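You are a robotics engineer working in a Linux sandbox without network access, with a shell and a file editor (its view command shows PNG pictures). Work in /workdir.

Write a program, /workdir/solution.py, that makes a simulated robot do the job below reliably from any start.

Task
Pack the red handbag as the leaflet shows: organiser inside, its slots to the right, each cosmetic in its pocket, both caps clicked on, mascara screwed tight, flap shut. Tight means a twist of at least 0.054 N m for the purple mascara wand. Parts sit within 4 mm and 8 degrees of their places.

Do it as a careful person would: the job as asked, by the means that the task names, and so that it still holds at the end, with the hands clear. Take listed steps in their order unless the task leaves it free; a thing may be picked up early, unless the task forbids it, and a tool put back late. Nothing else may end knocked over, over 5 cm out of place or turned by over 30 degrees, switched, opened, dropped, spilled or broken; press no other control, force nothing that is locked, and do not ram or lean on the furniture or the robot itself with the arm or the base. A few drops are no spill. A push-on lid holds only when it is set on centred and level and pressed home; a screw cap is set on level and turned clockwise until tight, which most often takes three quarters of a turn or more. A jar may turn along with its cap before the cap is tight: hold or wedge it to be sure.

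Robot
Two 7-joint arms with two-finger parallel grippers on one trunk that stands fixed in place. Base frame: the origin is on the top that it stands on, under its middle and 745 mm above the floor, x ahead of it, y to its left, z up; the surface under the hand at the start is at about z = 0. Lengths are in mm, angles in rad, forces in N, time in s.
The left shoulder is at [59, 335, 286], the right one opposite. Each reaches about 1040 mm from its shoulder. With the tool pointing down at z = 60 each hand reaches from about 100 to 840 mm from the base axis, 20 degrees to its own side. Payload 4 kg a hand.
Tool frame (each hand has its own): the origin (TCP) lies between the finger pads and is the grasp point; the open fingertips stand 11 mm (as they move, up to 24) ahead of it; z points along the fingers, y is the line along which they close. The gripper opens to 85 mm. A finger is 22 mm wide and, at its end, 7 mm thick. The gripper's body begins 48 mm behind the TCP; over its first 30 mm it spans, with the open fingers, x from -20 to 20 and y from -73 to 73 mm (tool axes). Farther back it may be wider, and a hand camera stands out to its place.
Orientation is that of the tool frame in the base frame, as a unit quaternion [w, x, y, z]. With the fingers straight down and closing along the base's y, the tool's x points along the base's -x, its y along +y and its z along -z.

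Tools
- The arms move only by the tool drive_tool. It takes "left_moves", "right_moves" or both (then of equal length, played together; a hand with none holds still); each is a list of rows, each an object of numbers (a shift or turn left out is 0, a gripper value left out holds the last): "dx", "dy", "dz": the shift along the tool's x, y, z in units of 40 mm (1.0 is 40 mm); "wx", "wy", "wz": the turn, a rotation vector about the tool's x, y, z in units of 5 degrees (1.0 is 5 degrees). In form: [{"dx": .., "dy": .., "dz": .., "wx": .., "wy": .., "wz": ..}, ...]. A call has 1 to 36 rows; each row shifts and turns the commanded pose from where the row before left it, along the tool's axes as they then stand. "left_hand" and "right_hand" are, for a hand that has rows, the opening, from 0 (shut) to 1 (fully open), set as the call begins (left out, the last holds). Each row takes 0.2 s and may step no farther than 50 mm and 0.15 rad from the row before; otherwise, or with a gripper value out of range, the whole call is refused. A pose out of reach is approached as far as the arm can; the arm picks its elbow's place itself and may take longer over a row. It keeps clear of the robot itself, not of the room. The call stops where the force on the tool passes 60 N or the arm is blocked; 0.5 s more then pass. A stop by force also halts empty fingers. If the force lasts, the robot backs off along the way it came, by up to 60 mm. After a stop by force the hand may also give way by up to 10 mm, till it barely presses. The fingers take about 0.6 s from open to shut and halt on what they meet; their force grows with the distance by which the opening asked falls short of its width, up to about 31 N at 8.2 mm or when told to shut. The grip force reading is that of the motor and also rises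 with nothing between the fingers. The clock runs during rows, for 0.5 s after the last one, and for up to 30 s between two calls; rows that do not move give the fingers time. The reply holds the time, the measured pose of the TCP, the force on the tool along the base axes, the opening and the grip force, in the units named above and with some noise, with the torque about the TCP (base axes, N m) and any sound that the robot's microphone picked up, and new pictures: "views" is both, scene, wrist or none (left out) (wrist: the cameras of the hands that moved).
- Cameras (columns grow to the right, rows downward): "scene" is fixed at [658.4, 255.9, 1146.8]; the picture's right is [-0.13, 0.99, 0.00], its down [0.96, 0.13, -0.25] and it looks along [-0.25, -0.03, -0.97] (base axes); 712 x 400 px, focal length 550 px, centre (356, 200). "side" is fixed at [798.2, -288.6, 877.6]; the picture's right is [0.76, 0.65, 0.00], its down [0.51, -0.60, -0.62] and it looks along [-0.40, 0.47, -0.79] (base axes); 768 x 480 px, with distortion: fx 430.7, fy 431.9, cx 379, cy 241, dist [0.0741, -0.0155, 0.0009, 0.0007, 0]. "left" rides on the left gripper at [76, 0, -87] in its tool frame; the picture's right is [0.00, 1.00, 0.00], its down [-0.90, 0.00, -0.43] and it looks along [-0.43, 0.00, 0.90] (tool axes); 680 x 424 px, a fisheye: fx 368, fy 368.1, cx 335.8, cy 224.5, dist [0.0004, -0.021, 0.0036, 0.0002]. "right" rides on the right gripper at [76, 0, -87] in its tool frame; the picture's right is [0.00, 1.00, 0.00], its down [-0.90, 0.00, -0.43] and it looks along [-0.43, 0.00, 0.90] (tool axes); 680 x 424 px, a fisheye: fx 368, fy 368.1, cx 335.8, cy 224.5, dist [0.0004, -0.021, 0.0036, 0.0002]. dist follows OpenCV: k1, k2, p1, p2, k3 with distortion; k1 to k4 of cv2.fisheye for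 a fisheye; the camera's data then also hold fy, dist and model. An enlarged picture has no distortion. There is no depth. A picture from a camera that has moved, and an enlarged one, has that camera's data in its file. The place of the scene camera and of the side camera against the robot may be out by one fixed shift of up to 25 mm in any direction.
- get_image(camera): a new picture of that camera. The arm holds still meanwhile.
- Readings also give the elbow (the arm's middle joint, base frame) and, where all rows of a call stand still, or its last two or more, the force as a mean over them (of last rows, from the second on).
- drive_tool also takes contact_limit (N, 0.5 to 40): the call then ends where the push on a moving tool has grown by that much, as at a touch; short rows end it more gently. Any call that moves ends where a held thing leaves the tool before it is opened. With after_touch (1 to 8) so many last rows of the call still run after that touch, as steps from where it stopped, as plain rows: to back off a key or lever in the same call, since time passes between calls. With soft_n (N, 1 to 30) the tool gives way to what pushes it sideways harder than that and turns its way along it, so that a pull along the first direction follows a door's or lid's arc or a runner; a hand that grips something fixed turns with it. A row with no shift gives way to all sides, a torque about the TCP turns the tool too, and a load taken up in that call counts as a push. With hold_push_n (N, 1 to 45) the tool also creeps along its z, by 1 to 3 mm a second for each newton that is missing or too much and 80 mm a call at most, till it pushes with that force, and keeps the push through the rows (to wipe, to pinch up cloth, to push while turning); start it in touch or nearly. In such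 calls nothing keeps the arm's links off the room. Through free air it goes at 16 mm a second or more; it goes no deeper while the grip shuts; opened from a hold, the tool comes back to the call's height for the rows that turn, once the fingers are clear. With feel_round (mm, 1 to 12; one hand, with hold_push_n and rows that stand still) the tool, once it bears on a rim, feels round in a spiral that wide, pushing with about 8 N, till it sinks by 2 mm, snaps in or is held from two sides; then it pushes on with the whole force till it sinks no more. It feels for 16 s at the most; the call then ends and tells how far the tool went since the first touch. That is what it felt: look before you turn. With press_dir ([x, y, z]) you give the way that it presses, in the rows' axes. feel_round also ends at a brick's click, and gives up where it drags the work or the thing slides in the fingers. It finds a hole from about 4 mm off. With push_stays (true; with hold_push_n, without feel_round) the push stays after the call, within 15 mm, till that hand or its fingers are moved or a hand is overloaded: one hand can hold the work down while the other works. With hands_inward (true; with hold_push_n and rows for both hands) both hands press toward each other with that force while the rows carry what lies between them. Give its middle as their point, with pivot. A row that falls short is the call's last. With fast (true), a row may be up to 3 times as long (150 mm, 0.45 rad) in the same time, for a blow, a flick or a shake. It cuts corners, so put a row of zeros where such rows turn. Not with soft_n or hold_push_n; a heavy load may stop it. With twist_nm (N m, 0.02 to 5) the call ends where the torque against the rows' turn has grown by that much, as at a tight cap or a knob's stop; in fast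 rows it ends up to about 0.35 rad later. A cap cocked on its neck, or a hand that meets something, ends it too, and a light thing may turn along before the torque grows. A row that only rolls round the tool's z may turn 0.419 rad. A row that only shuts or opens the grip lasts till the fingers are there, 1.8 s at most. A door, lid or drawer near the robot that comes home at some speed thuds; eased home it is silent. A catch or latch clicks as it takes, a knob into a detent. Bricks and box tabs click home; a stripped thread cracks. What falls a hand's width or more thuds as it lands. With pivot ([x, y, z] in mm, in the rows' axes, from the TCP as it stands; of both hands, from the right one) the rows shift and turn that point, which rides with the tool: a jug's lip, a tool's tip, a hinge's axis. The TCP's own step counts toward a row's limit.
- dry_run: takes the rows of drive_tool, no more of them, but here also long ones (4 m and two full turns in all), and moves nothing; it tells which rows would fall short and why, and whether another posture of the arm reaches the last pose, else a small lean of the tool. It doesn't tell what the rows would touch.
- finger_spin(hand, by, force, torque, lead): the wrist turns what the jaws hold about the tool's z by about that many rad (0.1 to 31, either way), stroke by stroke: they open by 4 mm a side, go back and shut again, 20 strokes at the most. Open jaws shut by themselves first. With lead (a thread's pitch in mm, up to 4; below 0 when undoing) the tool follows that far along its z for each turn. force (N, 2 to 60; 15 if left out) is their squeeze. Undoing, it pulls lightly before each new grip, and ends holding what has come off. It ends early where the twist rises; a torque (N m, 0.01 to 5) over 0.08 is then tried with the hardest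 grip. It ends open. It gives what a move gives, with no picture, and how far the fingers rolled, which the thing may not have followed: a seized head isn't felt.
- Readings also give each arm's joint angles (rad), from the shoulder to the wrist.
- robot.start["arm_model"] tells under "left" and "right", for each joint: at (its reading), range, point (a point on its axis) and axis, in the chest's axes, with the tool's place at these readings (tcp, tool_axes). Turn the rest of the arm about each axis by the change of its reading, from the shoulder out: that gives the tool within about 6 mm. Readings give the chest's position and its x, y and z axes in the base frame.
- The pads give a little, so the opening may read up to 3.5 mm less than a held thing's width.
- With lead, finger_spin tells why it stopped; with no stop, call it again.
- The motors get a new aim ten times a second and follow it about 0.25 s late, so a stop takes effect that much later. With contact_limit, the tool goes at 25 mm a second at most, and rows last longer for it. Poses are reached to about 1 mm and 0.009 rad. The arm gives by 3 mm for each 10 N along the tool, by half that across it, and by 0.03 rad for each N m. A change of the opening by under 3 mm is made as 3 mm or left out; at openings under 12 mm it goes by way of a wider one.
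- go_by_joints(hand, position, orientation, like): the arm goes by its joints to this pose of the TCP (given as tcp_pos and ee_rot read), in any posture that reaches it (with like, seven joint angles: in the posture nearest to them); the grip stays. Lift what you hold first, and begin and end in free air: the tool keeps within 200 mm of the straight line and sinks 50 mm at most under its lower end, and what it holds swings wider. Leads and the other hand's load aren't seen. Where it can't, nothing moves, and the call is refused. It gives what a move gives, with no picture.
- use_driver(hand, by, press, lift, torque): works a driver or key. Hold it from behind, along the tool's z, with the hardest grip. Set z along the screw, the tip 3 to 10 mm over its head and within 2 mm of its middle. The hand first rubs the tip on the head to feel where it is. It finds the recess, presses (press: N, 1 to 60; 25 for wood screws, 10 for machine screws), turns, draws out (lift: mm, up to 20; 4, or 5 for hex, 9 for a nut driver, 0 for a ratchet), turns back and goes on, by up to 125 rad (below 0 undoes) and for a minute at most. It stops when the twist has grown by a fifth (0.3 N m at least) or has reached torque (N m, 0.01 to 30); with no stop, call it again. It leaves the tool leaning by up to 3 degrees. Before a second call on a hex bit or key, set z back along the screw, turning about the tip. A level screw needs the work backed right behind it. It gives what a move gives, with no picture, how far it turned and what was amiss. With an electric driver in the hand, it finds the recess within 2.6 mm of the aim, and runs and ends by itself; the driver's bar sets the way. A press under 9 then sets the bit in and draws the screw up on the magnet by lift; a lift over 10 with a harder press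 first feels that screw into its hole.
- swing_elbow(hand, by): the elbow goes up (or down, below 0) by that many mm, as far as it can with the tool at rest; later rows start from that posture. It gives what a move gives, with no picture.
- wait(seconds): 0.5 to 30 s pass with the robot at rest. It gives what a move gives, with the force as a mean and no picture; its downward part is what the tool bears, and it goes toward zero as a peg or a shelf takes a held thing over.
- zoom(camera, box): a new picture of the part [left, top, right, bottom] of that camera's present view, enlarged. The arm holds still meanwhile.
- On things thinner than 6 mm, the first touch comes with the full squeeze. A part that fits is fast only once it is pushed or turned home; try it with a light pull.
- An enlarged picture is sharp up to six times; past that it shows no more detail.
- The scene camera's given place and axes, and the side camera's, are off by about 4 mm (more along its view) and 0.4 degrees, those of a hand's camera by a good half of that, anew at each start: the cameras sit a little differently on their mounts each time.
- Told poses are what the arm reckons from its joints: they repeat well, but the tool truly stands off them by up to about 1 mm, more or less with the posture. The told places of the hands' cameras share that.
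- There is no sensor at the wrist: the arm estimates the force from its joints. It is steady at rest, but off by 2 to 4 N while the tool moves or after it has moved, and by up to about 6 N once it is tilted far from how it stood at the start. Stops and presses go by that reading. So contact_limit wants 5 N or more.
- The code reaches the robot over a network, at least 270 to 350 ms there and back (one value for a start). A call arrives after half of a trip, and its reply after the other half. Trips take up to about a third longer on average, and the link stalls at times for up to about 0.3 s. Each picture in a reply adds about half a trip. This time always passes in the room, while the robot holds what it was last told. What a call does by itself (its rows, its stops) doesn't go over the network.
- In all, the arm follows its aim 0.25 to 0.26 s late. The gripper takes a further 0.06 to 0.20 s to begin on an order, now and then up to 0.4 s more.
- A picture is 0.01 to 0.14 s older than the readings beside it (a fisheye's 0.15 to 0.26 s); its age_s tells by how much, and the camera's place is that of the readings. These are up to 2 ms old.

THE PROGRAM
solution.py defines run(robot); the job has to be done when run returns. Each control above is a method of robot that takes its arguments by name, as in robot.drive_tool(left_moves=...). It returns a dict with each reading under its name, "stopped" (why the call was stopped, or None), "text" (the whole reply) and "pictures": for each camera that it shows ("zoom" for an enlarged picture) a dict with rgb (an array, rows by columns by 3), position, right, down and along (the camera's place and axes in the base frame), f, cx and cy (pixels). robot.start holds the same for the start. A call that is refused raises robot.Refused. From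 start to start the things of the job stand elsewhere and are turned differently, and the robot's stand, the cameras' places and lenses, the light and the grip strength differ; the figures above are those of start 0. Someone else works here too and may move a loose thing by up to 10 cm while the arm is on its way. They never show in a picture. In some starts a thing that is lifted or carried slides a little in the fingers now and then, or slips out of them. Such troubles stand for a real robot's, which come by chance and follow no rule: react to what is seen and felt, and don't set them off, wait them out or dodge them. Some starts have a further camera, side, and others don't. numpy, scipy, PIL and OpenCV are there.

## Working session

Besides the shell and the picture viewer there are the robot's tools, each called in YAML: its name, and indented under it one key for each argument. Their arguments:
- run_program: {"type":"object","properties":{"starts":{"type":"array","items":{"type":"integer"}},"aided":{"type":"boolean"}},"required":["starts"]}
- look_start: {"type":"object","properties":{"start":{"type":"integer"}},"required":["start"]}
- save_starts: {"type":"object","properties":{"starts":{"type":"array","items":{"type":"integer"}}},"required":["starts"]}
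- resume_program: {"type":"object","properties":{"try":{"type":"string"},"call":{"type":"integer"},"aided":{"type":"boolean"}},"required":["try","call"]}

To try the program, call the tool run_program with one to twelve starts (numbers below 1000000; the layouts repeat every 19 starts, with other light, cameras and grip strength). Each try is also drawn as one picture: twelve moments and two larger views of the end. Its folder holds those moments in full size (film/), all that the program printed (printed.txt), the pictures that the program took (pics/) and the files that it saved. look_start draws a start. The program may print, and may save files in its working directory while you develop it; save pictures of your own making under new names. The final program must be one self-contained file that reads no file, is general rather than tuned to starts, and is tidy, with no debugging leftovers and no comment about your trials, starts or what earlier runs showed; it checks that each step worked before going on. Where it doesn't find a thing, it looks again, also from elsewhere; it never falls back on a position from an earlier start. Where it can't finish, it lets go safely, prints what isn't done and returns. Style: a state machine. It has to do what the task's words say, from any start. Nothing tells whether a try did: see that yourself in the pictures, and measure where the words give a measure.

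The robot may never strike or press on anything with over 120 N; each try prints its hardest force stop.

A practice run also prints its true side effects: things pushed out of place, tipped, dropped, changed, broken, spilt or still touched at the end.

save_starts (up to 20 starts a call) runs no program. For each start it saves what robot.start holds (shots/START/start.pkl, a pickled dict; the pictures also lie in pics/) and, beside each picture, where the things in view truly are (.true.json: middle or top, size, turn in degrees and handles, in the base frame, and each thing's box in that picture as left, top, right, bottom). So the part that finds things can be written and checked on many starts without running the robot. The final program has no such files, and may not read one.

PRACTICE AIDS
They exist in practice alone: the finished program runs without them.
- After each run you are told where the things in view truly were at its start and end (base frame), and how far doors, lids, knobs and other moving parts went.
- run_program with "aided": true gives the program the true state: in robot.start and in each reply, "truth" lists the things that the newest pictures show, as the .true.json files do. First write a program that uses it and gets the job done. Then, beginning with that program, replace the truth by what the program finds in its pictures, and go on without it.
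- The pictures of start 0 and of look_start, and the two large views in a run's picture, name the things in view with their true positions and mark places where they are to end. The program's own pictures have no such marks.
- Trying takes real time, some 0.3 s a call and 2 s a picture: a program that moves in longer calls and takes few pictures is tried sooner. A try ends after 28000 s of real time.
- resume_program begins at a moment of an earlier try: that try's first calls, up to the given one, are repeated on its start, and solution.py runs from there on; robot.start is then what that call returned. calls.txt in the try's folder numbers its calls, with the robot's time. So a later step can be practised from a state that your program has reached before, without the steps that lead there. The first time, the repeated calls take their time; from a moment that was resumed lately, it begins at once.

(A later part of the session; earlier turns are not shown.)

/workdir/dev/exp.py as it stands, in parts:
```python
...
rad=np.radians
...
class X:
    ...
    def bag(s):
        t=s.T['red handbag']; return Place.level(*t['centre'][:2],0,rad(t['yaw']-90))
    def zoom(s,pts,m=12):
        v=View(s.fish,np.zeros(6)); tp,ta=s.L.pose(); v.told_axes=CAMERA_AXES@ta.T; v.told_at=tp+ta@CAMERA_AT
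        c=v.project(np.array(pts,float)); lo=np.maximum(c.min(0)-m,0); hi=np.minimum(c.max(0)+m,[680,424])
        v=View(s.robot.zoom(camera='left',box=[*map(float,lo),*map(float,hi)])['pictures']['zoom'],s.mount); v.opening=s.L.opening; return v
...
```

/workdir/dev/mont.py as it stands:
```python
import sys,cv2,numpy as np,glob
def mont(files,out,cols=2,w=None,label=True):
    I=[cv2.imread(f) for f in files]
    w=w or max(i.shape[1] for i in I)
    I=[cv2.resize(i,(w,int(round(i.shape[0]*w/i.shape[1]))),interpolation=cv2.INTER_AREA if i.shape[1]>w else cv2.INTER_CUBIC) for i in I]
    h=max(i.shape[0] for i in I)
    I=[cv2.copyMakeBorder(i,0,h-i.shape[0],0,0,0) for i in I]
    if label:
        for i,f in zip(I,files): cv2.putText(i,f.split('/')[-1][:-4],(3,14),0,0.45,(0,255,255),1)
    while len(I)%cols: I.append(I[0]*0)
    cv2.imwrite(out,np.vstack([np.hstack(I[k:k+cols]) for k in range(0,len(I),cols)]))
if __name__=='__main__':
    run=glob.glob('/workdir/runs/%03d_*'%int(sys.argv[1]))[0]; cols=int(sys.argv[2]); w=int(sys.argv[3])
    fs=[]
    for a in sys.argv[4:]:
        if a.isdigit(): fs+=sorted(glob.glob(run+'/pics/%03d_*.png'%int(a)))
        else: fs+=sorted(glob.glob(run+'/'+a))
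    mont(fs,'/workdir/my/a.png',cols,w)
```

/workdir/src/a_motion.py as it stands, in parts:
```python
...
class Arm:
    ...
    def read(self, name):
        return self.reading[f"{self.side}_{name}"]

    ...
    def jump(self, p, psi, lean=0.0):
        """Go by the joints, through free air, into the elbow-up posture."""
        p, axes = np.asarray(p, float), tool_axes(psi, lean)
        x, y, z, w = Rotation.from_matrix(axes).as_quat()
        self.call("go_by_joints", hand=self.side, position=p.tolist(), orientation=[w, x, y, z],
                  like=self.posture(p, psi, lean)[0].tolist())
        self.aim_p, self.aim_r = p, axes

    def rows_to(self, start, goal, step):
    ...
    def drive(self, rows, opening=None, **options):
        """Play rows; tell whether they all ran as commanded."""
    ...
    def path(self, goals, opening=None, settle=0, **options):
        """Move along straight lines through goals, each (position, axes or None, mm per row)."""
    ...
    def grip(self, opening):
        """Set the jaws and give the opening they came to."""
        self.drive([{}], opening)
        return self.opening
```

View /workdir/my/a.png

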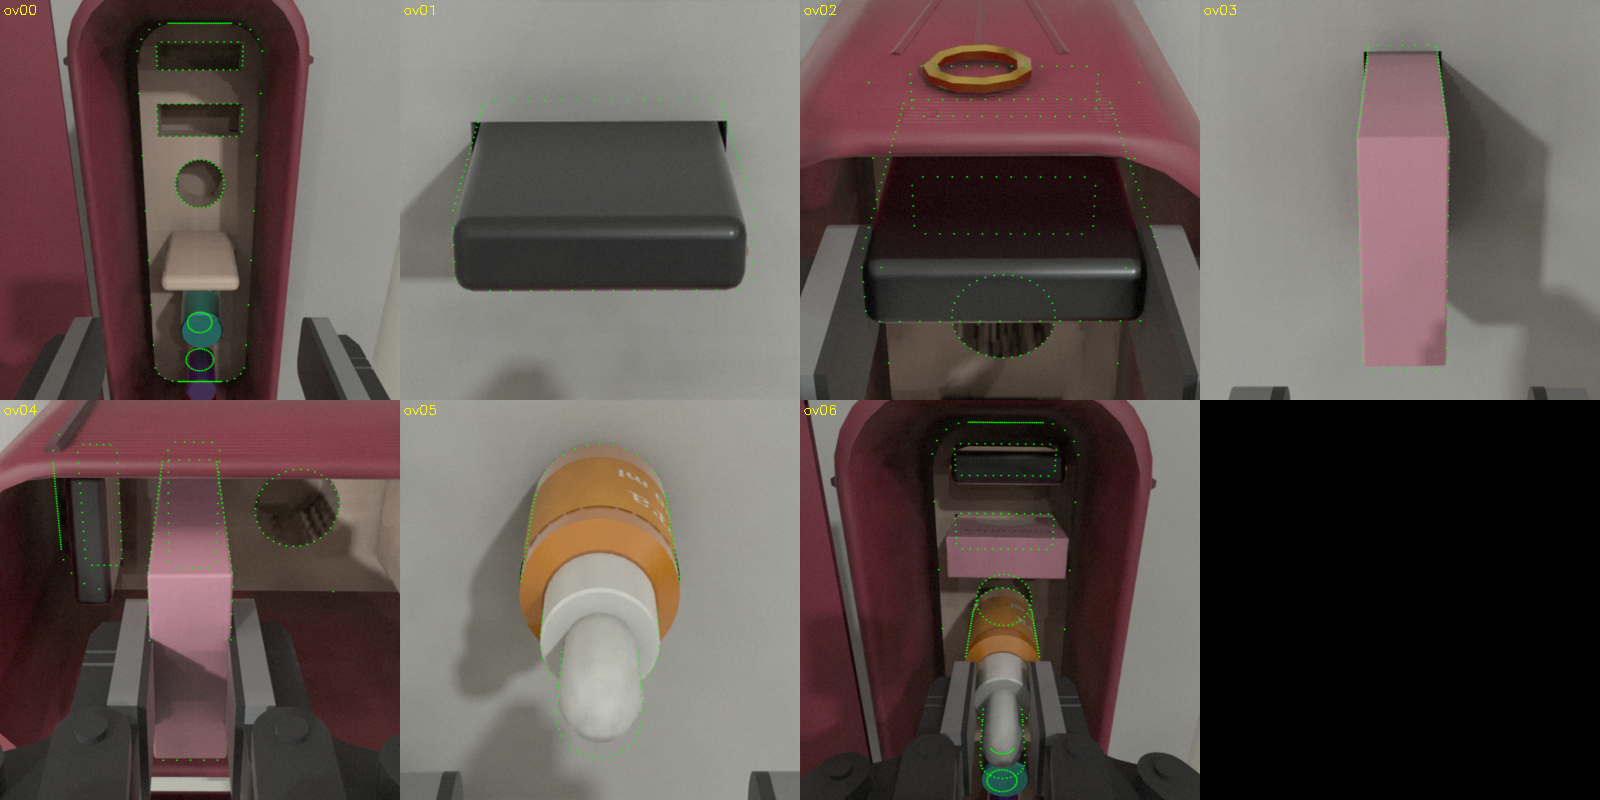

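```bash
cd /workdir; ls runs/021_start17/pics | tail -6; tail -3 runs/021_start17/calls.txt; python3 - <<'EOF'
import sys; sys.path.insert(0,'dev')
from mont import mont
import glob
fs=sorted(glob.glob('runs/021_start17/pics/*.png'))[-3:]
mont(fs,'my/a.png',2,780)
EOF
```

```text
288_left.json
288_left.png
290_left.json
290_left.png
291_zoom.json
291_zoom.png
244 470.2 s drive_tool
245 470.6 s get_image
246 471.0 s zoom
```

View /workdir/my/a.png

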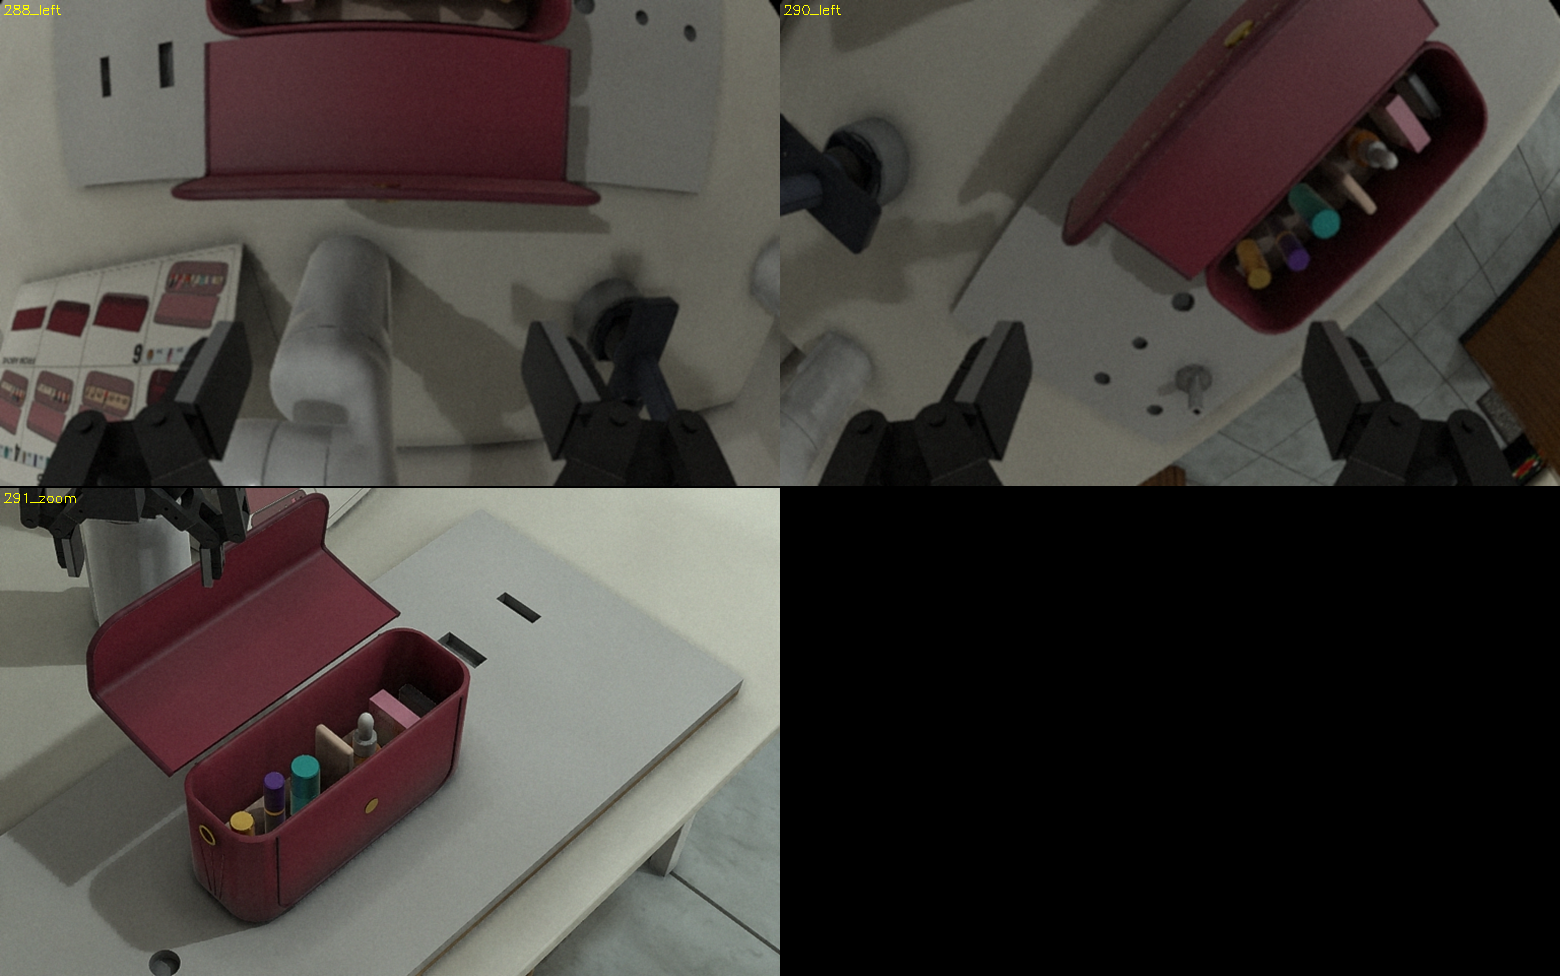

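```bash
cd /workdir; cat > solution.py <<'EOF'
exec(open('/workdir/dev/exp.py').read())
def run(robot):
    x=X(robot,[-0.539,-0.548,-2.41,0.00162,0.00022,-0.00017]); L=x.L
    x.robot.get_image(camera='side'); bag=x.bag()
    def st():
        v=x.robot.v; x.robot.v=False; x.robot.get_image(camera='side'); x.robot.v=v
        f=x.T['red handbag flap']; print('    flap',f['now'],f['handles'],'bag',x.T['red handbag']['centre'])
    L.jump(bag.out([-175,0,300]),bag.yaw); L.grip(0)
    L.go(bag.out([-175,0,190+24]),step=25,settle=2)
    for xx,zz in ((-145,190),(-130,190),(-115,195),(-100,200),(-85,205),(-70,205),(-55,205)):
        L.go(bag.out([xx,0,zz+24]),step=6,settle=2); st()
        if xx in(-130,-100,-70): L.go(bag.out([xx-12,0,zz+24]),step=6,settle=3); st()
EOF
```

```text
(no output)
```

resume_program:
  try: "021_start17"
  call: 242
  aided: true

```text
start 17: the program ran to its end; ended at 503 s after 24 calls; force stops 0; side effects: evening bag lid is still touched; picture: runs/022_start17/film.png
truly, at the start (base frame, mm): red handbag middle [348.0, 287.0, 80.0], turned 89.0 degrees; beige organiser middle [240.0, 30.0, 72.0], turned 89.0 degrees; gold lipstick middle [359.0, -43.0, 46.0], turned 89.0 degrees; purple mascara middle [360.0, 27.0, 41.0], turned 89.0 degrees; teal perfume spray middle [361.0, 97.0, 50.0], turned 89.0 degrees; orange serum bottle middle [411.0, 486.0, 69.0], turned 89.0 degrees; pink highlighter carton middle [301.0, 507.0, 46.0], turned 89.0 degrees; black blusher compact middle [302.0, 587.0, 40.0], turned 89.0 degrees; gold lipstick cap middle [439.0, -44.0, 31.0], turned 89.0 degrees; purple mascara wand middle [440.0, 26.0, 70.0], turned 89.0 degrees; teal perfume cap middle [441.0, 96.0, 35.0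], turned 89.0 degrees; steel wand stand middle [440.0, 26.0, 49.0], turned 89.0 degrees; red handbag flap middle [238.0, 288.0, 163.0], turned to 172.0 degrees (shut 0.0, open 172.0); white work board middle [338.0, 287.0, 11.0], turned 89.0 degrees
truly, at the end (base frame, mm): red handbag middle [434.0, 286.0, 79.0], turned 89.0 degrees; beige organiser middle [438.0, 285.0, 78.0], turned 89.0 degrees; gold lipstick middle [437.0, 188.0, 70.0], turned -90.0 degrees; purple mascara middle [438.0, 221.0, 66.0], turned -167.0 degrees; teal perfume spray middle [438.0, 253.0, 75.0], turned 180.0 degrees; orange serum bottle middle [439.0, 319.0, 81.0], turned 90.0 degrees; pink highlighter carton middle [439.0, 354.0, 71.0], turned 89.0 degrees; black blusher compact middle [440.0, 385.0, 65.0], turned 89.0 degrees; gold lipstick cap middle [437.0, 188.0, 90.0], turned 90.0 degrees; purple mascara wand middle [438.0, 221.0, 91.0], turned -167.0 degrees; teal perfume cap middle [438.0, 253.0, 108.0], turned 90.0 degrees; red handbag flap middle [328.0, 287.0, 172.0], turned to 163.1 degrees (shut 0.0, open 172.0); white work board middle [338.0, 287.0, 11.0], turned 89.0 degrees; steel wand stand middle [440.0, 26.0, 49.0], turned 89.0 degrees
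truly, parts that move: red handbag flap turns from 0 (shut) to 172 (open) degrees: 172 at the start, 162.5 to 172 on the way, 163.1 at the end
 #1 shot 0 side
 #2 go_by l 0  [174.6, 290.2, 299.6] F [-0.6, 0.7, -0.7] M [0.07, -0.1, -0.06] op 85.3 0.1   t 473.1
 #3 drive l 1 {'left_hand': 0.0} [174.6, 290.1, 299.5] F [-0.6, 0.7, -0.6] M [0.07, -0.1, -0.06] op 0.0 18.1   t 474.8
 #4 drive l 6  [174.4, 290.7, 214.0] F [-0.2, -0.7, 0.3] M [0.39, -0.11, 0.23] op 0.0 17.5   t 478.0
 #5 drive l 8  [203.3, 289.6, 214.3] F [-6.9, -0.7, 4.4] M [0.13, -0.1, 0.06] op 0.0 12.2   t 480.4
    flap 172.0 [[215.0, 289.0, 219.0]] bag [351.0, 287.0, 80.0]
 #7 drive l 5  [218.4, 289.4, 214.8] F [-7.3, 0.1, 2.8] M [0.09, -0.18, -0.1] op 0.0 11.8   t 482.7
    flap 172.0 [[230.0, 289.0, 220.0]] bag [365.0, 287.0, 80.0]
 #9 drive l 5  [209.3, 289.6, 213.8] F [1.8, -0.4, -0.3] M [0.47, 0.09, 0.06] op 0.0 17.8   t 485.0
    flap 172.0 [[225.0, 289.0, 216.0]] bag [364.0, 287.0, 80.0]
 #11 drive l 7  [234.1, 289.4, 219.3] F [-5.6, 0.2, 1.9] M [0.08, -0.23, 0.13] op 0.0 12.4   t 487.7
    flap 171.6 [[246.0, 289.0, 224.0]] bag [379.0, 287.0, 81.0]
 #13 drive l 5  [249.4, 289.2, 224.2] F [-5.3, 1.4, 1.7] M [-0.11, -0.15, 0.19] op 0.0 12.1   t 490.0
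    flap 171.8 [[263.0, 288.0, 229.0]] bag [391.0, 287.0, 83.0]
 #15 drive l 5  [239.1, 288.7, 224.1] F [1.3, 0.8, 1.0] M [0.04, 0.18, 0.14] op 0.0 12.1   t 492.3
    flap 169.6 [[251.0, 288.0, 220.0]] bag [386.0, 287.0, 79.0]
 #17 drive l 7  [263.6, 287.7, 229.0] F [-7.1, -0.5, 3.2] M [-0.16, -0.28, 0.11] op 0.0 11.5   t 495.1
    flap 168.9 [[276.0, 287.0, 230.0]] bag [403.0, 286.0, 82.0]
 #19 drive l 5  [279.3, 288.4, 229.2] F [-5.7, -1.3, 1.6] M [0.06, -0.15, 0.12] op 0.0 11.7   t 497.4
    flap 162.5 [[294.0, 288.0, 230.0]] bag [419.0, 286.0, 79.0]
 #21 drive l 5  [269.0, 288.4, 227.8] F [0.6, 1.1, -1.2] M [0.04, 0.14, 0.04] op 0.0 11.9   t 499.7
    flap 172.0 [[280.0, 288.0, 216.0]] bag [419.0, 286.0, 80.0]
 #23 drive l 7  [293.9, 288.0, 229.3] F [-6.7, 0.1, 2.6] M [0.1, 0.08, -0.03] op 0.0 12.7   t 502.4
    flap 163.1 [[308.0, 287.0, 229.0]] bag [434.0, 286.0, 79.0]
```

```bash
cd /workdir; cut -c1-260 runs/022_start17/printed.txt
```

```text
 #1 shot 0 side
 #2 go_by l 0  [174.6, 290.2, 299.6] F [-0.6, 0.7, -0.7] M [0.07, -0.1, -0.06] op 85.3 0.1   t 473.1
 #3 drive l 1 {'left_hand': 0.0} [174.6, 290.1, 299.5] F [-0.6, 0.7, -0.6] M [0.07, -0.1, -0.06] op 0.0 18.1   t 474.8
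 #4 drive l 6  [174.4, 290.7, 214.0] F [-0.2, -0.7, 0.3] M [0.39, -0.11, 0.23] op 0.0 17.5   t 478.0
 #5 drive l 8  [203.3, 289.6, 214.3] F [-6.9, -0.7, 4.4] M [0.13, -0.1, 0.06] op 0.0 12.2   t 480.4
    flap 172.0 [[215.0, 289.0, 219.0]] bag [351.0, 287.0, 80.0]
 #7 drive l 5  [218.4, 289.4, 214.8] F [-7.3, 0.1, 2.8] M [0.09, -0.18, -0.1] op 0.0 11.8   t 482.7
    flap 172.0 [[230.0, 289.0, 220.0]] bag [365.0, 287.0, 80.0]
 #9 drive l 5  [209.3, 289.6, 213.8] F [1.8, -0.4, -0.3] M [0.47, 0.09, 0.06] op 0.0 17.8   t 485.0
    flap 172.0 [[225.0, 289.0, 216.0]] bag [364.0, 287.0, 80.0]
 #11 drive l 7  [234.1, 289.4, 219.3] F [-5.6, 0.2, 1.9] M [0.08, -0.23, 0.13] op 0.0 12.4   t 487.7
    flap 171.6 [[246.0, 289.0, 224.0]] bag [379.0, 287.0, 81.0]
 #13 drive l 5  [249.4, 289.2, 224.2] F [-5.3, 1.4, 1.7] M [-0.11, -0.15, 0.19] op 0.0 12.1   t 490.0
    flap 171.8 [[263.0, 288.0, 229.0]] bag [391.0, 287.0, 83.0]
 #15 drive l 5  [239.1, 288.7, 224.1] F [1.3, 0.8, 1.0] M [0.04, 0.18, 0.14] op 0.0 12.1   t 492.3
    flap 169.6 [[251.0, 288.0, 220.0]] bag [386.0, 287.0, 79.0]
 #17 drive l 7  [263.6, 287.7, 229.0] F [-7.1, -0.5, 3.2] M [-0.16, -0.28, 0.11] op 0.0 11.5   t 495.1
    flap 168.9 [[276.0, 287.0, 230.0]] bag [403.0, 286.0, 82.0]
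 #19 drive l 5  [279.3, 288.4, 229.2] F [-5.7, -1.3, 1.6] M [0.06, -0.15, 0.12] op 0.0 11.7   t 497.4
    flap 162.5 [[294.0, 288.0, 230.0]] bag [419.0, 286.0, 79.0]
 #21 drive l 5  [269.0, 288.4, 227.8] F [0.6, 1.1, -1.2] M [0.04, 0.14, 0.04] op 0.0 11.9   t 499.7
    flap 172.0 [[280.0, 288.0, 216.0]] bag [419.0, 286.0, 80.0]
 #23 drive l 7  [293.9, 288.0, 229.3] F [-6.7, 0.1, 2.6] M [0.1, 0.08, -0.03] op 0.0 12.7   t 502.4
    flap 163.1 [[308.0, 287.0, 229.0]] bag [434.0, 286.0, 79.0]
```

```bash
cd /workdir; cat > solution.py <<'EOF'
exec(open('/workdir/dev/exp.py').read())
def run(robot):
    x=X(robot,[-0.539,-0.548,-2.41,0.00162,0.00022,-0.00017]); L=x.L
    x.robot.get_image(camera='side'); bag=x.bag(); bag.origin+=[-1.2,0,0]
    def st():
        v=x.robot.v; x.robot.v=False; r=x.robot.get_image(camera='side'); x.robot.v=v
        f=x.T['red handbag flap']; print('    flap',f['now'],f['handles'],'bag',x.T['red handbag']['centre'],r['text'][-200:] if 'heard' in r['text'] else '')
    psi=bag.yaw-rad(90)
    def at(a,rho=110):
        return bag.out(HINGE+[rho*np.cos(rad(a))-7,30,rho*np.sin(rad(a))+24.2])
    L.jump(at(165)+[0,0,110],psi); L.grip(0)
    L.go(at(165),step=25,settle=2)
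    a=165
    for b in (155,145,130,115,100,90,85,80,75,70,65,60):
        for c in np.arange(a-2.5,b-1,-2.5):
            pass
        rows=[];now=(L.aim_p,L.aim_r)
        for c in np.arange(a-2.5,b-1,-2.5):
            g=(at(c),L.aim_r); rows+=L.rows_to(now,g,10); now=g
        L.drive(rows+[{}]*2); L.aim_p=now[0]; a=b; st()
    x.robot.wait(seconds=2); st()
    L.go(L.aim_p+[0,0,60]); st()
    x.robot.zoom(camera='side',box=[300,150,520,330])
EOF
```

```text
(no output)
```

resume_program:
  try: "021_start17"
  call: 242
  aided: true

```text
start 17: the program ran to its end; ended at 511 s after 33 calls; force stops 0; side effects: none; picture: runs/023_start17/film.png
truly, at the start (base frame, mm): red handbag middle [348.0, 287.0, 80.0], turned 89.0 degrees; beige organiser middle [240.0, 30.0, 72.0], turned 89.0 degrees; gold lipstick middle [359.0, -43.0, 46.0], turned 89.0 degrees; purple mascara middle [360.0, 27.0, 41.0], turned 89.0 degrees; teal perfume spray middle [361.0, 97.0, 50.0], turned 89.0 degrees; orange serum bottle middle [411.0, 486.0, 69.0], turned 89.0 degrees; pink highlighter carton middle [301.0, 507.0, 46.0], turned 89.0 degrees; black blusher compact middle [302.0, 587.0, 40.0], turned 89.0 degrees; gold lipstick cap middle [439.0, -44.0, 31.0], turned 89.0 degrees; purple mascara wand middle [440.0, 26.0, 70.0], turned 89.0 degrees; teal perfume cap middle [441.0, 96.0, 35.0], turned 89.0 degrees; steel wand stand middle [440.0, 26.0, 49.0], turned 89.0 degrees; red handbag flap middle [238.0, 288.0, 163.0], turned to 172.0 degrees (shut 0.0, open 172.0); white work board middle [338.0, 287.0, 11.0], turned 89.0 degrees
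truly, at the end (base frame, mm): red handbag middle [355.0, 287.0, 80.0], turned 88.0 degrees; beige organiser middle [359.0, 285.0, 78.0], turned 88.0 degrees; orange serum bottle middle [361.0, 319.0, 82.0], turned 89.0 degrees; pink highlighter carton middle [362.0, 354.0, 71.0], turned 88.0 degrees; black blusher compact middle [364.0, 386.0, 65.0], turned 88.0 degrees; gold lipstick cap middle [355.0, 189.0, 90.0], turned 89.0 degrees; purple mascara wand middle [356.0, 222.0, 91.0], turned -165.0 degrees; teal perfume cap middle [358.0, 254.0, 108.0], turned 88.0 degrees; red handbag flap middle [375.0, 286.0, 126.0], turned to -0.0 degrees (shut 0.0, open 172.0); white work board middle [338.0, 287.0, 11.0], turned 89.0 degrees; steel wand stand middle [440.0, 26.0, 49.0], turned 89.0 degrees
truly, parts that move: red handbag flap turns from 0 (shut) to 172 (open) degrees: 172 at the start, -0 to 172 on the way, -0 at the end
-0.04] op 0.0 18.0   t 474.7
 #4 drive l 7  [189.0, 319.0, 203.1] F [-13.9, 4.8, 37.1] M [0.12, -1.09, 0.17] op 0.0 17.8   t 476.9
 #5 drive l 6  [194.3, 320.0, 205.1] F [-16.8, -1.2, 18.8] M [0.26, -0.81, -0.07] op 0.0 18.2   t 478.9
    flap 172.0 [[214.0, 290.0, 216.0]] bag [352.0, 286.0, 79.0] 
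 #7 drive l 6  [207.6, 320.1, 215.7] F [-2.0, 0.5, -1.0] M [0.02, -0.11, -0.08] op 0.0 17.7   t 481.4
    flap 171.2 [[217.0, 291.0, 217.0]] bag [355.0, 286.0, 80.0] 
 #9 drive l 8  [227.4, 320.1, 237.6] F [-6.8, 0.0, 2.2] M [0.04, -0.47, 0.09] op 0.0 18.4   t 484.4
    flap 156.1 [[241.0, 290.0, 238.0]] bag [355.0, 286.0, 79.0] 
 #11 drive l 8  [253.2, 319.1, 254.4] F [-5.1, 0.5, 8.5] M [0.06, -0.22, 0.0] op 0.0 18.1   t 487.3
    flap 139.6 [[272.0, 289.0, 254.0]] bag [355.0, 286.0, 79.0] 
 #13 drive l 8  [281.8, 318.4, 263.8] F [-4.6, 0.9, 11.5] M [-0.18, -0.22, 0.12] op 0.0 17.7   t 490.2
    flap 123.5 [[305.0, 288.0, 260.0]] bag [355.0, 286.0, 79.0] 
 #15 drive l 6  [302.0, 317.5, 266.3] F [-2.7, 0.5, 16.1] M [-0.19, -0.34, 0.05] op 0.0 18.0   t 492.7
    flap 112.1 [[328.0, 287.0, 258.0]] bag [355.0, 286.0, 79.0] 
 #17 drive l 4  [312.5, 317.0, 266.2] F [0.0, -0.7, 19.6] M [-0.06, -0.33, 0.14] op 0.0 17.9   t 494.8
    flap 106.4 [[340.0, 287.0, 256.0]] bag [355.0, 286.0, 79.0] 
 #19 drive l 4  [322.1, 316.6, 265.3] F [1.7, -0.7, 17.9] M [0.22, -0.32, 0.08] op 0.0 18.3   t 496.9
    flap 100.8 [[351.0, 287.0, 252.0]] bag [355.0, 286.0, 79.0] 
 #21 drive l 4  [330.1, 316.8, 256.8] F [1.6, -1.8, 5.5] M [0.23, -0.11, 0.04] op 0.0 18.0   t 499.0
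    flap 76.0 [[361.0, 286.0, 235.0]] bag [345.0, 287.0, 86.0] 
 #23 drive l 4  [339.4, 317.0, 254.2] F [1.8, -0.4, 3.9] M [-0.18, -0.05, 0.02] op 0.0 18.4   t 501.2
    flap 72.5 [[370.0, 286.0, 230.0]] bag [347.0, 287.0, 85.0] 
 #25 drive l 4  [347.7, 317.0, 249.2] F [1.3, -1.6, 3.1] M [0.24, -0.18, 0.2] op 0.0 17.6   t 503.3
    flap 66.0 [[379.0, 286.0, 221.0]] bag [346.0, 287.0, 86.0] 
 #27 drive l 4  [356.4, 317.5, 243.9] F [0.8, -0.1, 3.4] M [0.24, -0.21, 0.24] op 0.0 17.5   t 505.4
    flap 60.9 [[387.0, 285.0, 212.0]] bag [346.0, 287.0, 85.0] 
 #29 wait l 0 {'seconds': 2} [356.4, 317.5, 243.8] F [0.7, -0.2, 3.2] M [0.25, -0.22, 0.24] op 0.0 17.6   t 508.7
    flap 60.8 [[387.0, 285.0, 212.0]] bag [346.0, 287.0, 85.0] 
 #31 drive l 2  [356.3, 317.6, 303.1] F [0.3, -0.7, -0.9] M [0.36, 0.09, 0.05] op 0.0 17.8  heard: click t 510.4
    flap -0.0 [[411.0, 285.0, 78.0]] bag [355.0, 287.0, 80.0] 
 #33 shot 15 side
```

```bash
cd /workdir; cut -c1-260 runs/023_start17/printed.txt
```

```text
 #1 shot 0 side
 #2 go_by l 0  [190.1, 319.8, 302.5] F [-0.6, 0.4, 0.4] M [0.12, -0.12, -0.04] op 85.3 0.1   t 473.1
 #3 drive l 1 {'left_hand': 0.0} [190.0, 319.8, 302.4] F [-0.4, 0.5, 0.3] M [0.12, -0.09, -0.04] op 0.0 18.0   t 474.7
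 #4 drive l 7  [189.0, 319.0, 203.1] F [-13.9, 4.8, 37.1] M [0.12, -1.09, 0.17] op 0.0 17.8   t 476.9
 #5 drive l 6  [194.3, 320.0, 205.1] F [-16.8, -1.2, 18.8] M [0.26, -0.81, -0.07] op 0.0 18.2   t 478.9
    flap 172.0 [[214.0, 290.0, 216.0]] bag [352.0, 286.0, 79.0] 
 #7 drive l 6  [207.6, 320.1, 215.7] F [-2.0, 0.5, -1.0] M [0.02, -0.11, -0.08] op 0.0 17.7   t 481.4
    flap 171.2 [[217.0, 291.0, 217.0]] bag [355.0, 286.0, 80.0] 
 #9 drive l 8  [227.4, 320.1, 237.6] F [-6.8, 0.0, 2.2] M [0.04, -0.47, 0.09] op 0.0 18.4   t 484.4
    flap 156.1 [[241.0, 290.0, 238.0]] bag [355.0, 286.0, 79.0] 
 #11 drive l 8  [253.2, 319.1, 254.4] F [-5.1, 0.5, 8.5] M [0.06, -0.22, 0.0] op 0.0 18.1   t 487.3
    flap 139.6 [[272.0, 289.0, 254.0]] bag [355.0, 286.0, 79.0] 
 #13 drive l 8  [281.8, 318.4, 263.8] F [-4.6, 0.9, 11.5] M [-0.18, -0.22, 0.12] op 0.0 17.7   t 490.2
    flap 123.5 [[305.0, 288.0, 260.0]] bag [355.0, 286.0, 79.0] 
 #15 drive l 6  [302.0, 317.5, 266.3] F [-2.7, 0.5, 16.1] M [-0.19, -0.34, 0.05] op 0.0 18.0   t 492.7
    flap 112.1 [[328.0, 287.0, 258.0]] bag [355.0, 286.0, 79.0] 
 #17 drive l 4  [312.5, 317.0, 266.2] F [0.0, -0.7, 19.6] M [-0.06, -0.33, 0.14] op 0.0 17.9   t 494.8
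    flap 106.4 [[340.0, 287.0, 256.0]] bag [355.0, 286.0, 79.0] 
 #19 drive l 4  [322.1, 316.6, 265.3] F [1.7, -0.7, 17.9] M [0.22, -0.32, 0.08] op 0.0 18.3   t 496.9
    flap 100.8 [[351.0, 287.0, 252.0]] bag [355.0, 286.0, 79.0] 
 #21 drive l 4  [330.1, 316.8, 256.8] F [1.6, -1.8, 5.5] M [0.23, -0.11, 0.04] op 0.0 18.0   t 499.0
    flap 76.0 [[361.0, 286.0, 235.0]] bag [345.0, 287.0, 86.0] 
 #23 drive l 4  [339.4, 317.0, 254.2] F [1.8, -0.4, 3.9] M [-0.18, -0.05, 0.02] op 0.0 18.4   t 501.2
    flap 72.5 [[370.0, 286.0, 230.0]] bag [347.0, 287.0, 85.0] 
 #25 drive l 4  [347.7, 317.0, 249.2] F [1.3, -1.6, 3.1] M [0.24, -0.18, 0.2] op 0.0 17.6   t 503.3
    flap 66.0 [[379.0, 286.0, 221.0]] bag [346.0, 287.0, 86.0] 
 #27 drive l 4  [356.4, 317.5, 243.9] F [0.8, -0.1, 3.4] M [0.24, -0.21, 0.24] op 0.0 17.5   t 505.4
    flap 60.9 [[387.0, 285.0, 212.0]] bag [346.0, 287.0, 85.0] 
 #29 wait l 0 {'seconds': 2} [356.4, 317.5, 243.8] F [0.7, -0.2, 3.2] M [0.25, -0.22, 0.24] op 0.0 17.6   t 508.7
    flap 60.8 [[387.0, 285.0, 212.0]] bag [346.0, 287.0, 85.0] 
 #31 drive l 2  [356.3, 317.6, 303.1] F [0.3, -0.7, -0.9] M [0.36, 0.09, 0.05] op 0.0 17.8  heard: click t 510.4
    flap -0.0 [[411.0, 285.0, 78.0]] bag [355.0, 287.0, 80.0] 
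 #33 shot 15 side
```

```bash
cd /workdir; ls; ls runs | tail -30; wc -l src/*.py dev/*.py; cat src/a_motion.py
```

```text
dev
my
pics
runs
shots
show_truth.py
solution.py
src
start0
002_start16
003_start0
004_start12
005_start17
006_start17
007_start12
008_start12
009_start4
010_start17
011_start17
012_start17
013_start17
014_start17
015_start17
016_start17
017_start17
018_start17
019_start17
020_start17
021_start17
022_start17
023_start17
  183 src/a_motion.py
  176 src/b_view.py
  285 src/c_models.py
   69 dev/base.py
   25 dev/cam.py
   46 dev/dv.py
   30 dev/exp.py
   19 dev/kin.py
   18 dev/m1.py
   13 dev/m2.py
    9 dev/m3.py
   18 dev/mont.py
  891 total
import cv2
import numpy as np
from scipy.optimize import least_squares
from scipy.spatial.transform import Rotation

UP = np.array([0.0, 0.0, 1.0])


# ---------------------------------------------------------------- geometry

def rotvec(v):
    return cv2.Rodrigues(np.asarray(v, float))[0]


def unrot(matrix):
    return Rotation.from_matrix(matrix).as_rotvec()


def about_z(angle):
    c, s = np.cos(angle), np.sin(angle)
    return np.array([[c, -s, 0.0], [s, c, 0.0], [0.0, 0.0, 1.0]])


def wrap(angle):
    return (angle + np.pi) % (2 * np.pi) - np.pi


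def unit(v):
    v = np.asarray(v, float)
    return v / (np.linalg.norm(v, axis=-1, keepdims=True) + 1e-12)


def at_height(p, z):
    return np.array([p[0], p[1], z], float)


def heading(angle):
    return np.array([np.cos(angle), np.sin(angle), 0.0])


def tool_axes(psi, lean=0.0):
    """Fingers down, camera on the side psi; a positive lean swings the fingertips toward the camera."""
    return about_z(psi) @ np.diag([1.0, -1.0, -1.0]) @ rotvec([0.0, lean, 0.0])


def tip_reach(opening):
    """How far the fingertips stand ahead of the TCP at this opening."""
    return float(np.interp(opening, [0, 20, 40, 60, 85], [24.2, 23.8, 22.0, 18.6, 11.0]))


# ---------------------------------------------------------------- arms

class Trouble(Exception):
    """A step did not work; the state machine decides whether to try it again."""


class Arm:
    """One arm, moved to absolute poses by keeping track of what it has been commanded."""

    def __init__(self, robot, side):
        self.robot, self.side = robot, side
        self.reading = robot.start
        model = robot.start["arm_model"][side]
        chest = np.array(robot.start["chest position"], float)
        self.home = np.array(model["at"])
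        self.limits = np.array(model["range"])
        self.points = np.array(model["point"]) + chest
        self.axes = unit(model["axis"])
        self.tcp = np.array(model["tcp"]) + chest
        self.tcp_axes = np.array(model["tool_axes"]).T
        self.shoulder = self.points[1]
        self.aim_p, self.aim_r = self.pose()
        self.heard = ""

    def read(self, name):
        return self.reading[f"{self.side}_{name}"]

    def pose(self):
        w, x, y, z = self.read("ee_rot")
        return np.array(self.read("tcp_pos"), float), Rotation.from_quat([x, y, z, w]).as_matrix()

    @property
    def opening(self):
        return self.read("opening")

    def call(self, name, **arguments):
        self.reading = getattr(self.robot, name)(**arguments)
        self.heard = self.reading["text"]
        return self.reading

    def forward(self, joints):
        turn, shift = np.eye(3), np.zeros(3)
        for point, axis, angle in zip(self.points, self.axes, joints - self.home):
            step = rotvec(axis * angle)
            shift = shift + turn @ (point - step @ point)
            turn = turn @ step
        return turn @ self.tcp + shift, turn @ self.tcp_axes

    def twist(self, p, psi):
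        """The wrist's roll at this pose: zero with the camera facing away from the shoulder."""
        return wrap(psi - np.arctan2(p[1] - self.shoulder[1], p[0] - self.shoulder[0]))

    def posture(self, p, psi, lean=0.0):
        """Joint angles with the elbow up for this pose, and by how much they miss it."""
        sign = 1.0 if self.side == "right" else -1.0
        azimuth = np.arctan2(p[1] - self.shoulder[1], p[0] - self.shoulder[0])
        low, high = self.limits[:, 0] + 0.08, self.limits[:, 1] - 0.08
        seed = np.clip([sign * azimuth, 0.5, 0, 1.7, 0, 0.9, sign * self.twist(p, psi)], low + 1e-3, high - 1e-3)
        axes = tool_axes(psi, lean)
        weights = np.array([0.1, 0.1, 1.0, 0.1, 0.3, 0.1, 0.05])

        def miss(joints):
            q, r = self.forward(joints)
            return np.r_[q - p, 300 * cv2.Rodrigues(r @ axes.T)[0].ravel(), weights * (joints - seed)]

        fit = least_squares(miss, seed, bounds=(low, high), max_nfev=40)
        return fit.x, float(np.linalg.norm(fit.fun[:6]))

    def reaches(self, p, psi, lean=0.0):
        return abs(self.twist(p, psi)) < 2.75 and self.posture(p, psi, lean)[1] < 1.0

    def jump(self, p, psi, lean=0.0):
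        """Go by the joints, through free air, into the elbow-up posture."""
        p, axes = np.asarray(p, float), tool_axes(psi, lean)
        x, y, z, w = Rotation.from_matrix(axes).as_quat()
        self.call("go_by_joints", hand=self.side, position=p.tolist(), orientation=[w, x, y, z],
                  like=self.posture(p, psi, lean)[0].tolist())
        self.aim_p, self.aim_r = p, axes

    def rows_to(self, start, goal, step):
        (p0, r0), (p1, r1) = start, goal
        psi0, psi1 = (np.arctan2(r[0, 1], -r[1, 1]) for r in (r0, r1))
        swing = wrap(psi1 - self.twist(p1, psi1) - psi0 + self.twist(p0, psi0))
        yaw = self.twist(p1, psi1) - self.twist(p0, psi0) + swing
        rest = unrot((about_z(yaw) @ r0).T @ r1)
        turn_step = min(0.14, 0.012 * step + 0.02)
        count = max(1, int(np.ceil(max(np.linalg.norm(p1 - p0) / step, (abs(yaw) + np.linalg.norm(rest)) / turn_step))))
        rows, now = [], r0
        for k in range(1, count + 1):
            then = about_z(yaw * k / count) @ r0 @ rotvec(rest * k / count)
            values = np.r_[now.T @ (p1 - p0) / count / 40.0, np.degrees(unrot(now.T @ then)) / 5.0]
            rows.append(dict(zip(("dx", "dy", "dz", "wx", "wy", "wz"), values.tolist())))
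            now = then
        return rows

    def drive(self, rows, opening=None, **options):
        """Play rows; tell whether they all ran as commanded."""
        if opening is not None:
            options[f"{self.side}_hand"] = float(np.clip(opening / 85.0, 0.0, 1.0))
        for first in range(0, len(rows), 36):
            reply = self.call("drive_tool", **{f"{self.side}_moves": rows[first:first + 36]}, **options)
            if reply["stopped"] or "out of reach" in reply["text"]:
                self.aim_p, self.aim_r = self.pose()
                return False
        return True

    def path(self, goals, opening=None, settle=0, **options):
        """Move along straight lines through goals, each (position, axes or None, mm per row)."""
        rows, now = [], (self.aim_p, self.aim_r)
        for p, axes, step in goals:
            goal = (np.asarray(p, float), now[1] if axes is None else axes)
            if np.linalg.norm(goal[0] - now[0]) > 0.02 or np.abs(goal[1] - now[1]).max() > 1e-4:
                rows += [{}] * bool(rows) + self.rows_to(now, goal, step)
            now = goal
        if not self.drive(rows + [{}] * max(settle, not rows), opening, **options):
            return False
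        self.aim_p, self.aim_r = now
        p, axes = self.pose()
        if np.linalg.norm(p - self.aim_p) > 6.0 and not options:
            self.aim_p, self.aim_r = p, axes
            return False
        if settle >= 2 and not options:
            self.aim_p = self.aim_p + 0.3 * (p - self.aim_p)
            self.aim_r = self.aim_r @ rotvec(0.3 * unrot(self.aim_r.T @ axes))
        return True

    def go(self, p, axes=None, step=45.0, **options):
        return self.path([(p, axes, step)], **options)

    def grip(self, opening):
        """Set the jaws and give the opening they came to."""
        self.drive([{}], opening)
        return self.opening
```

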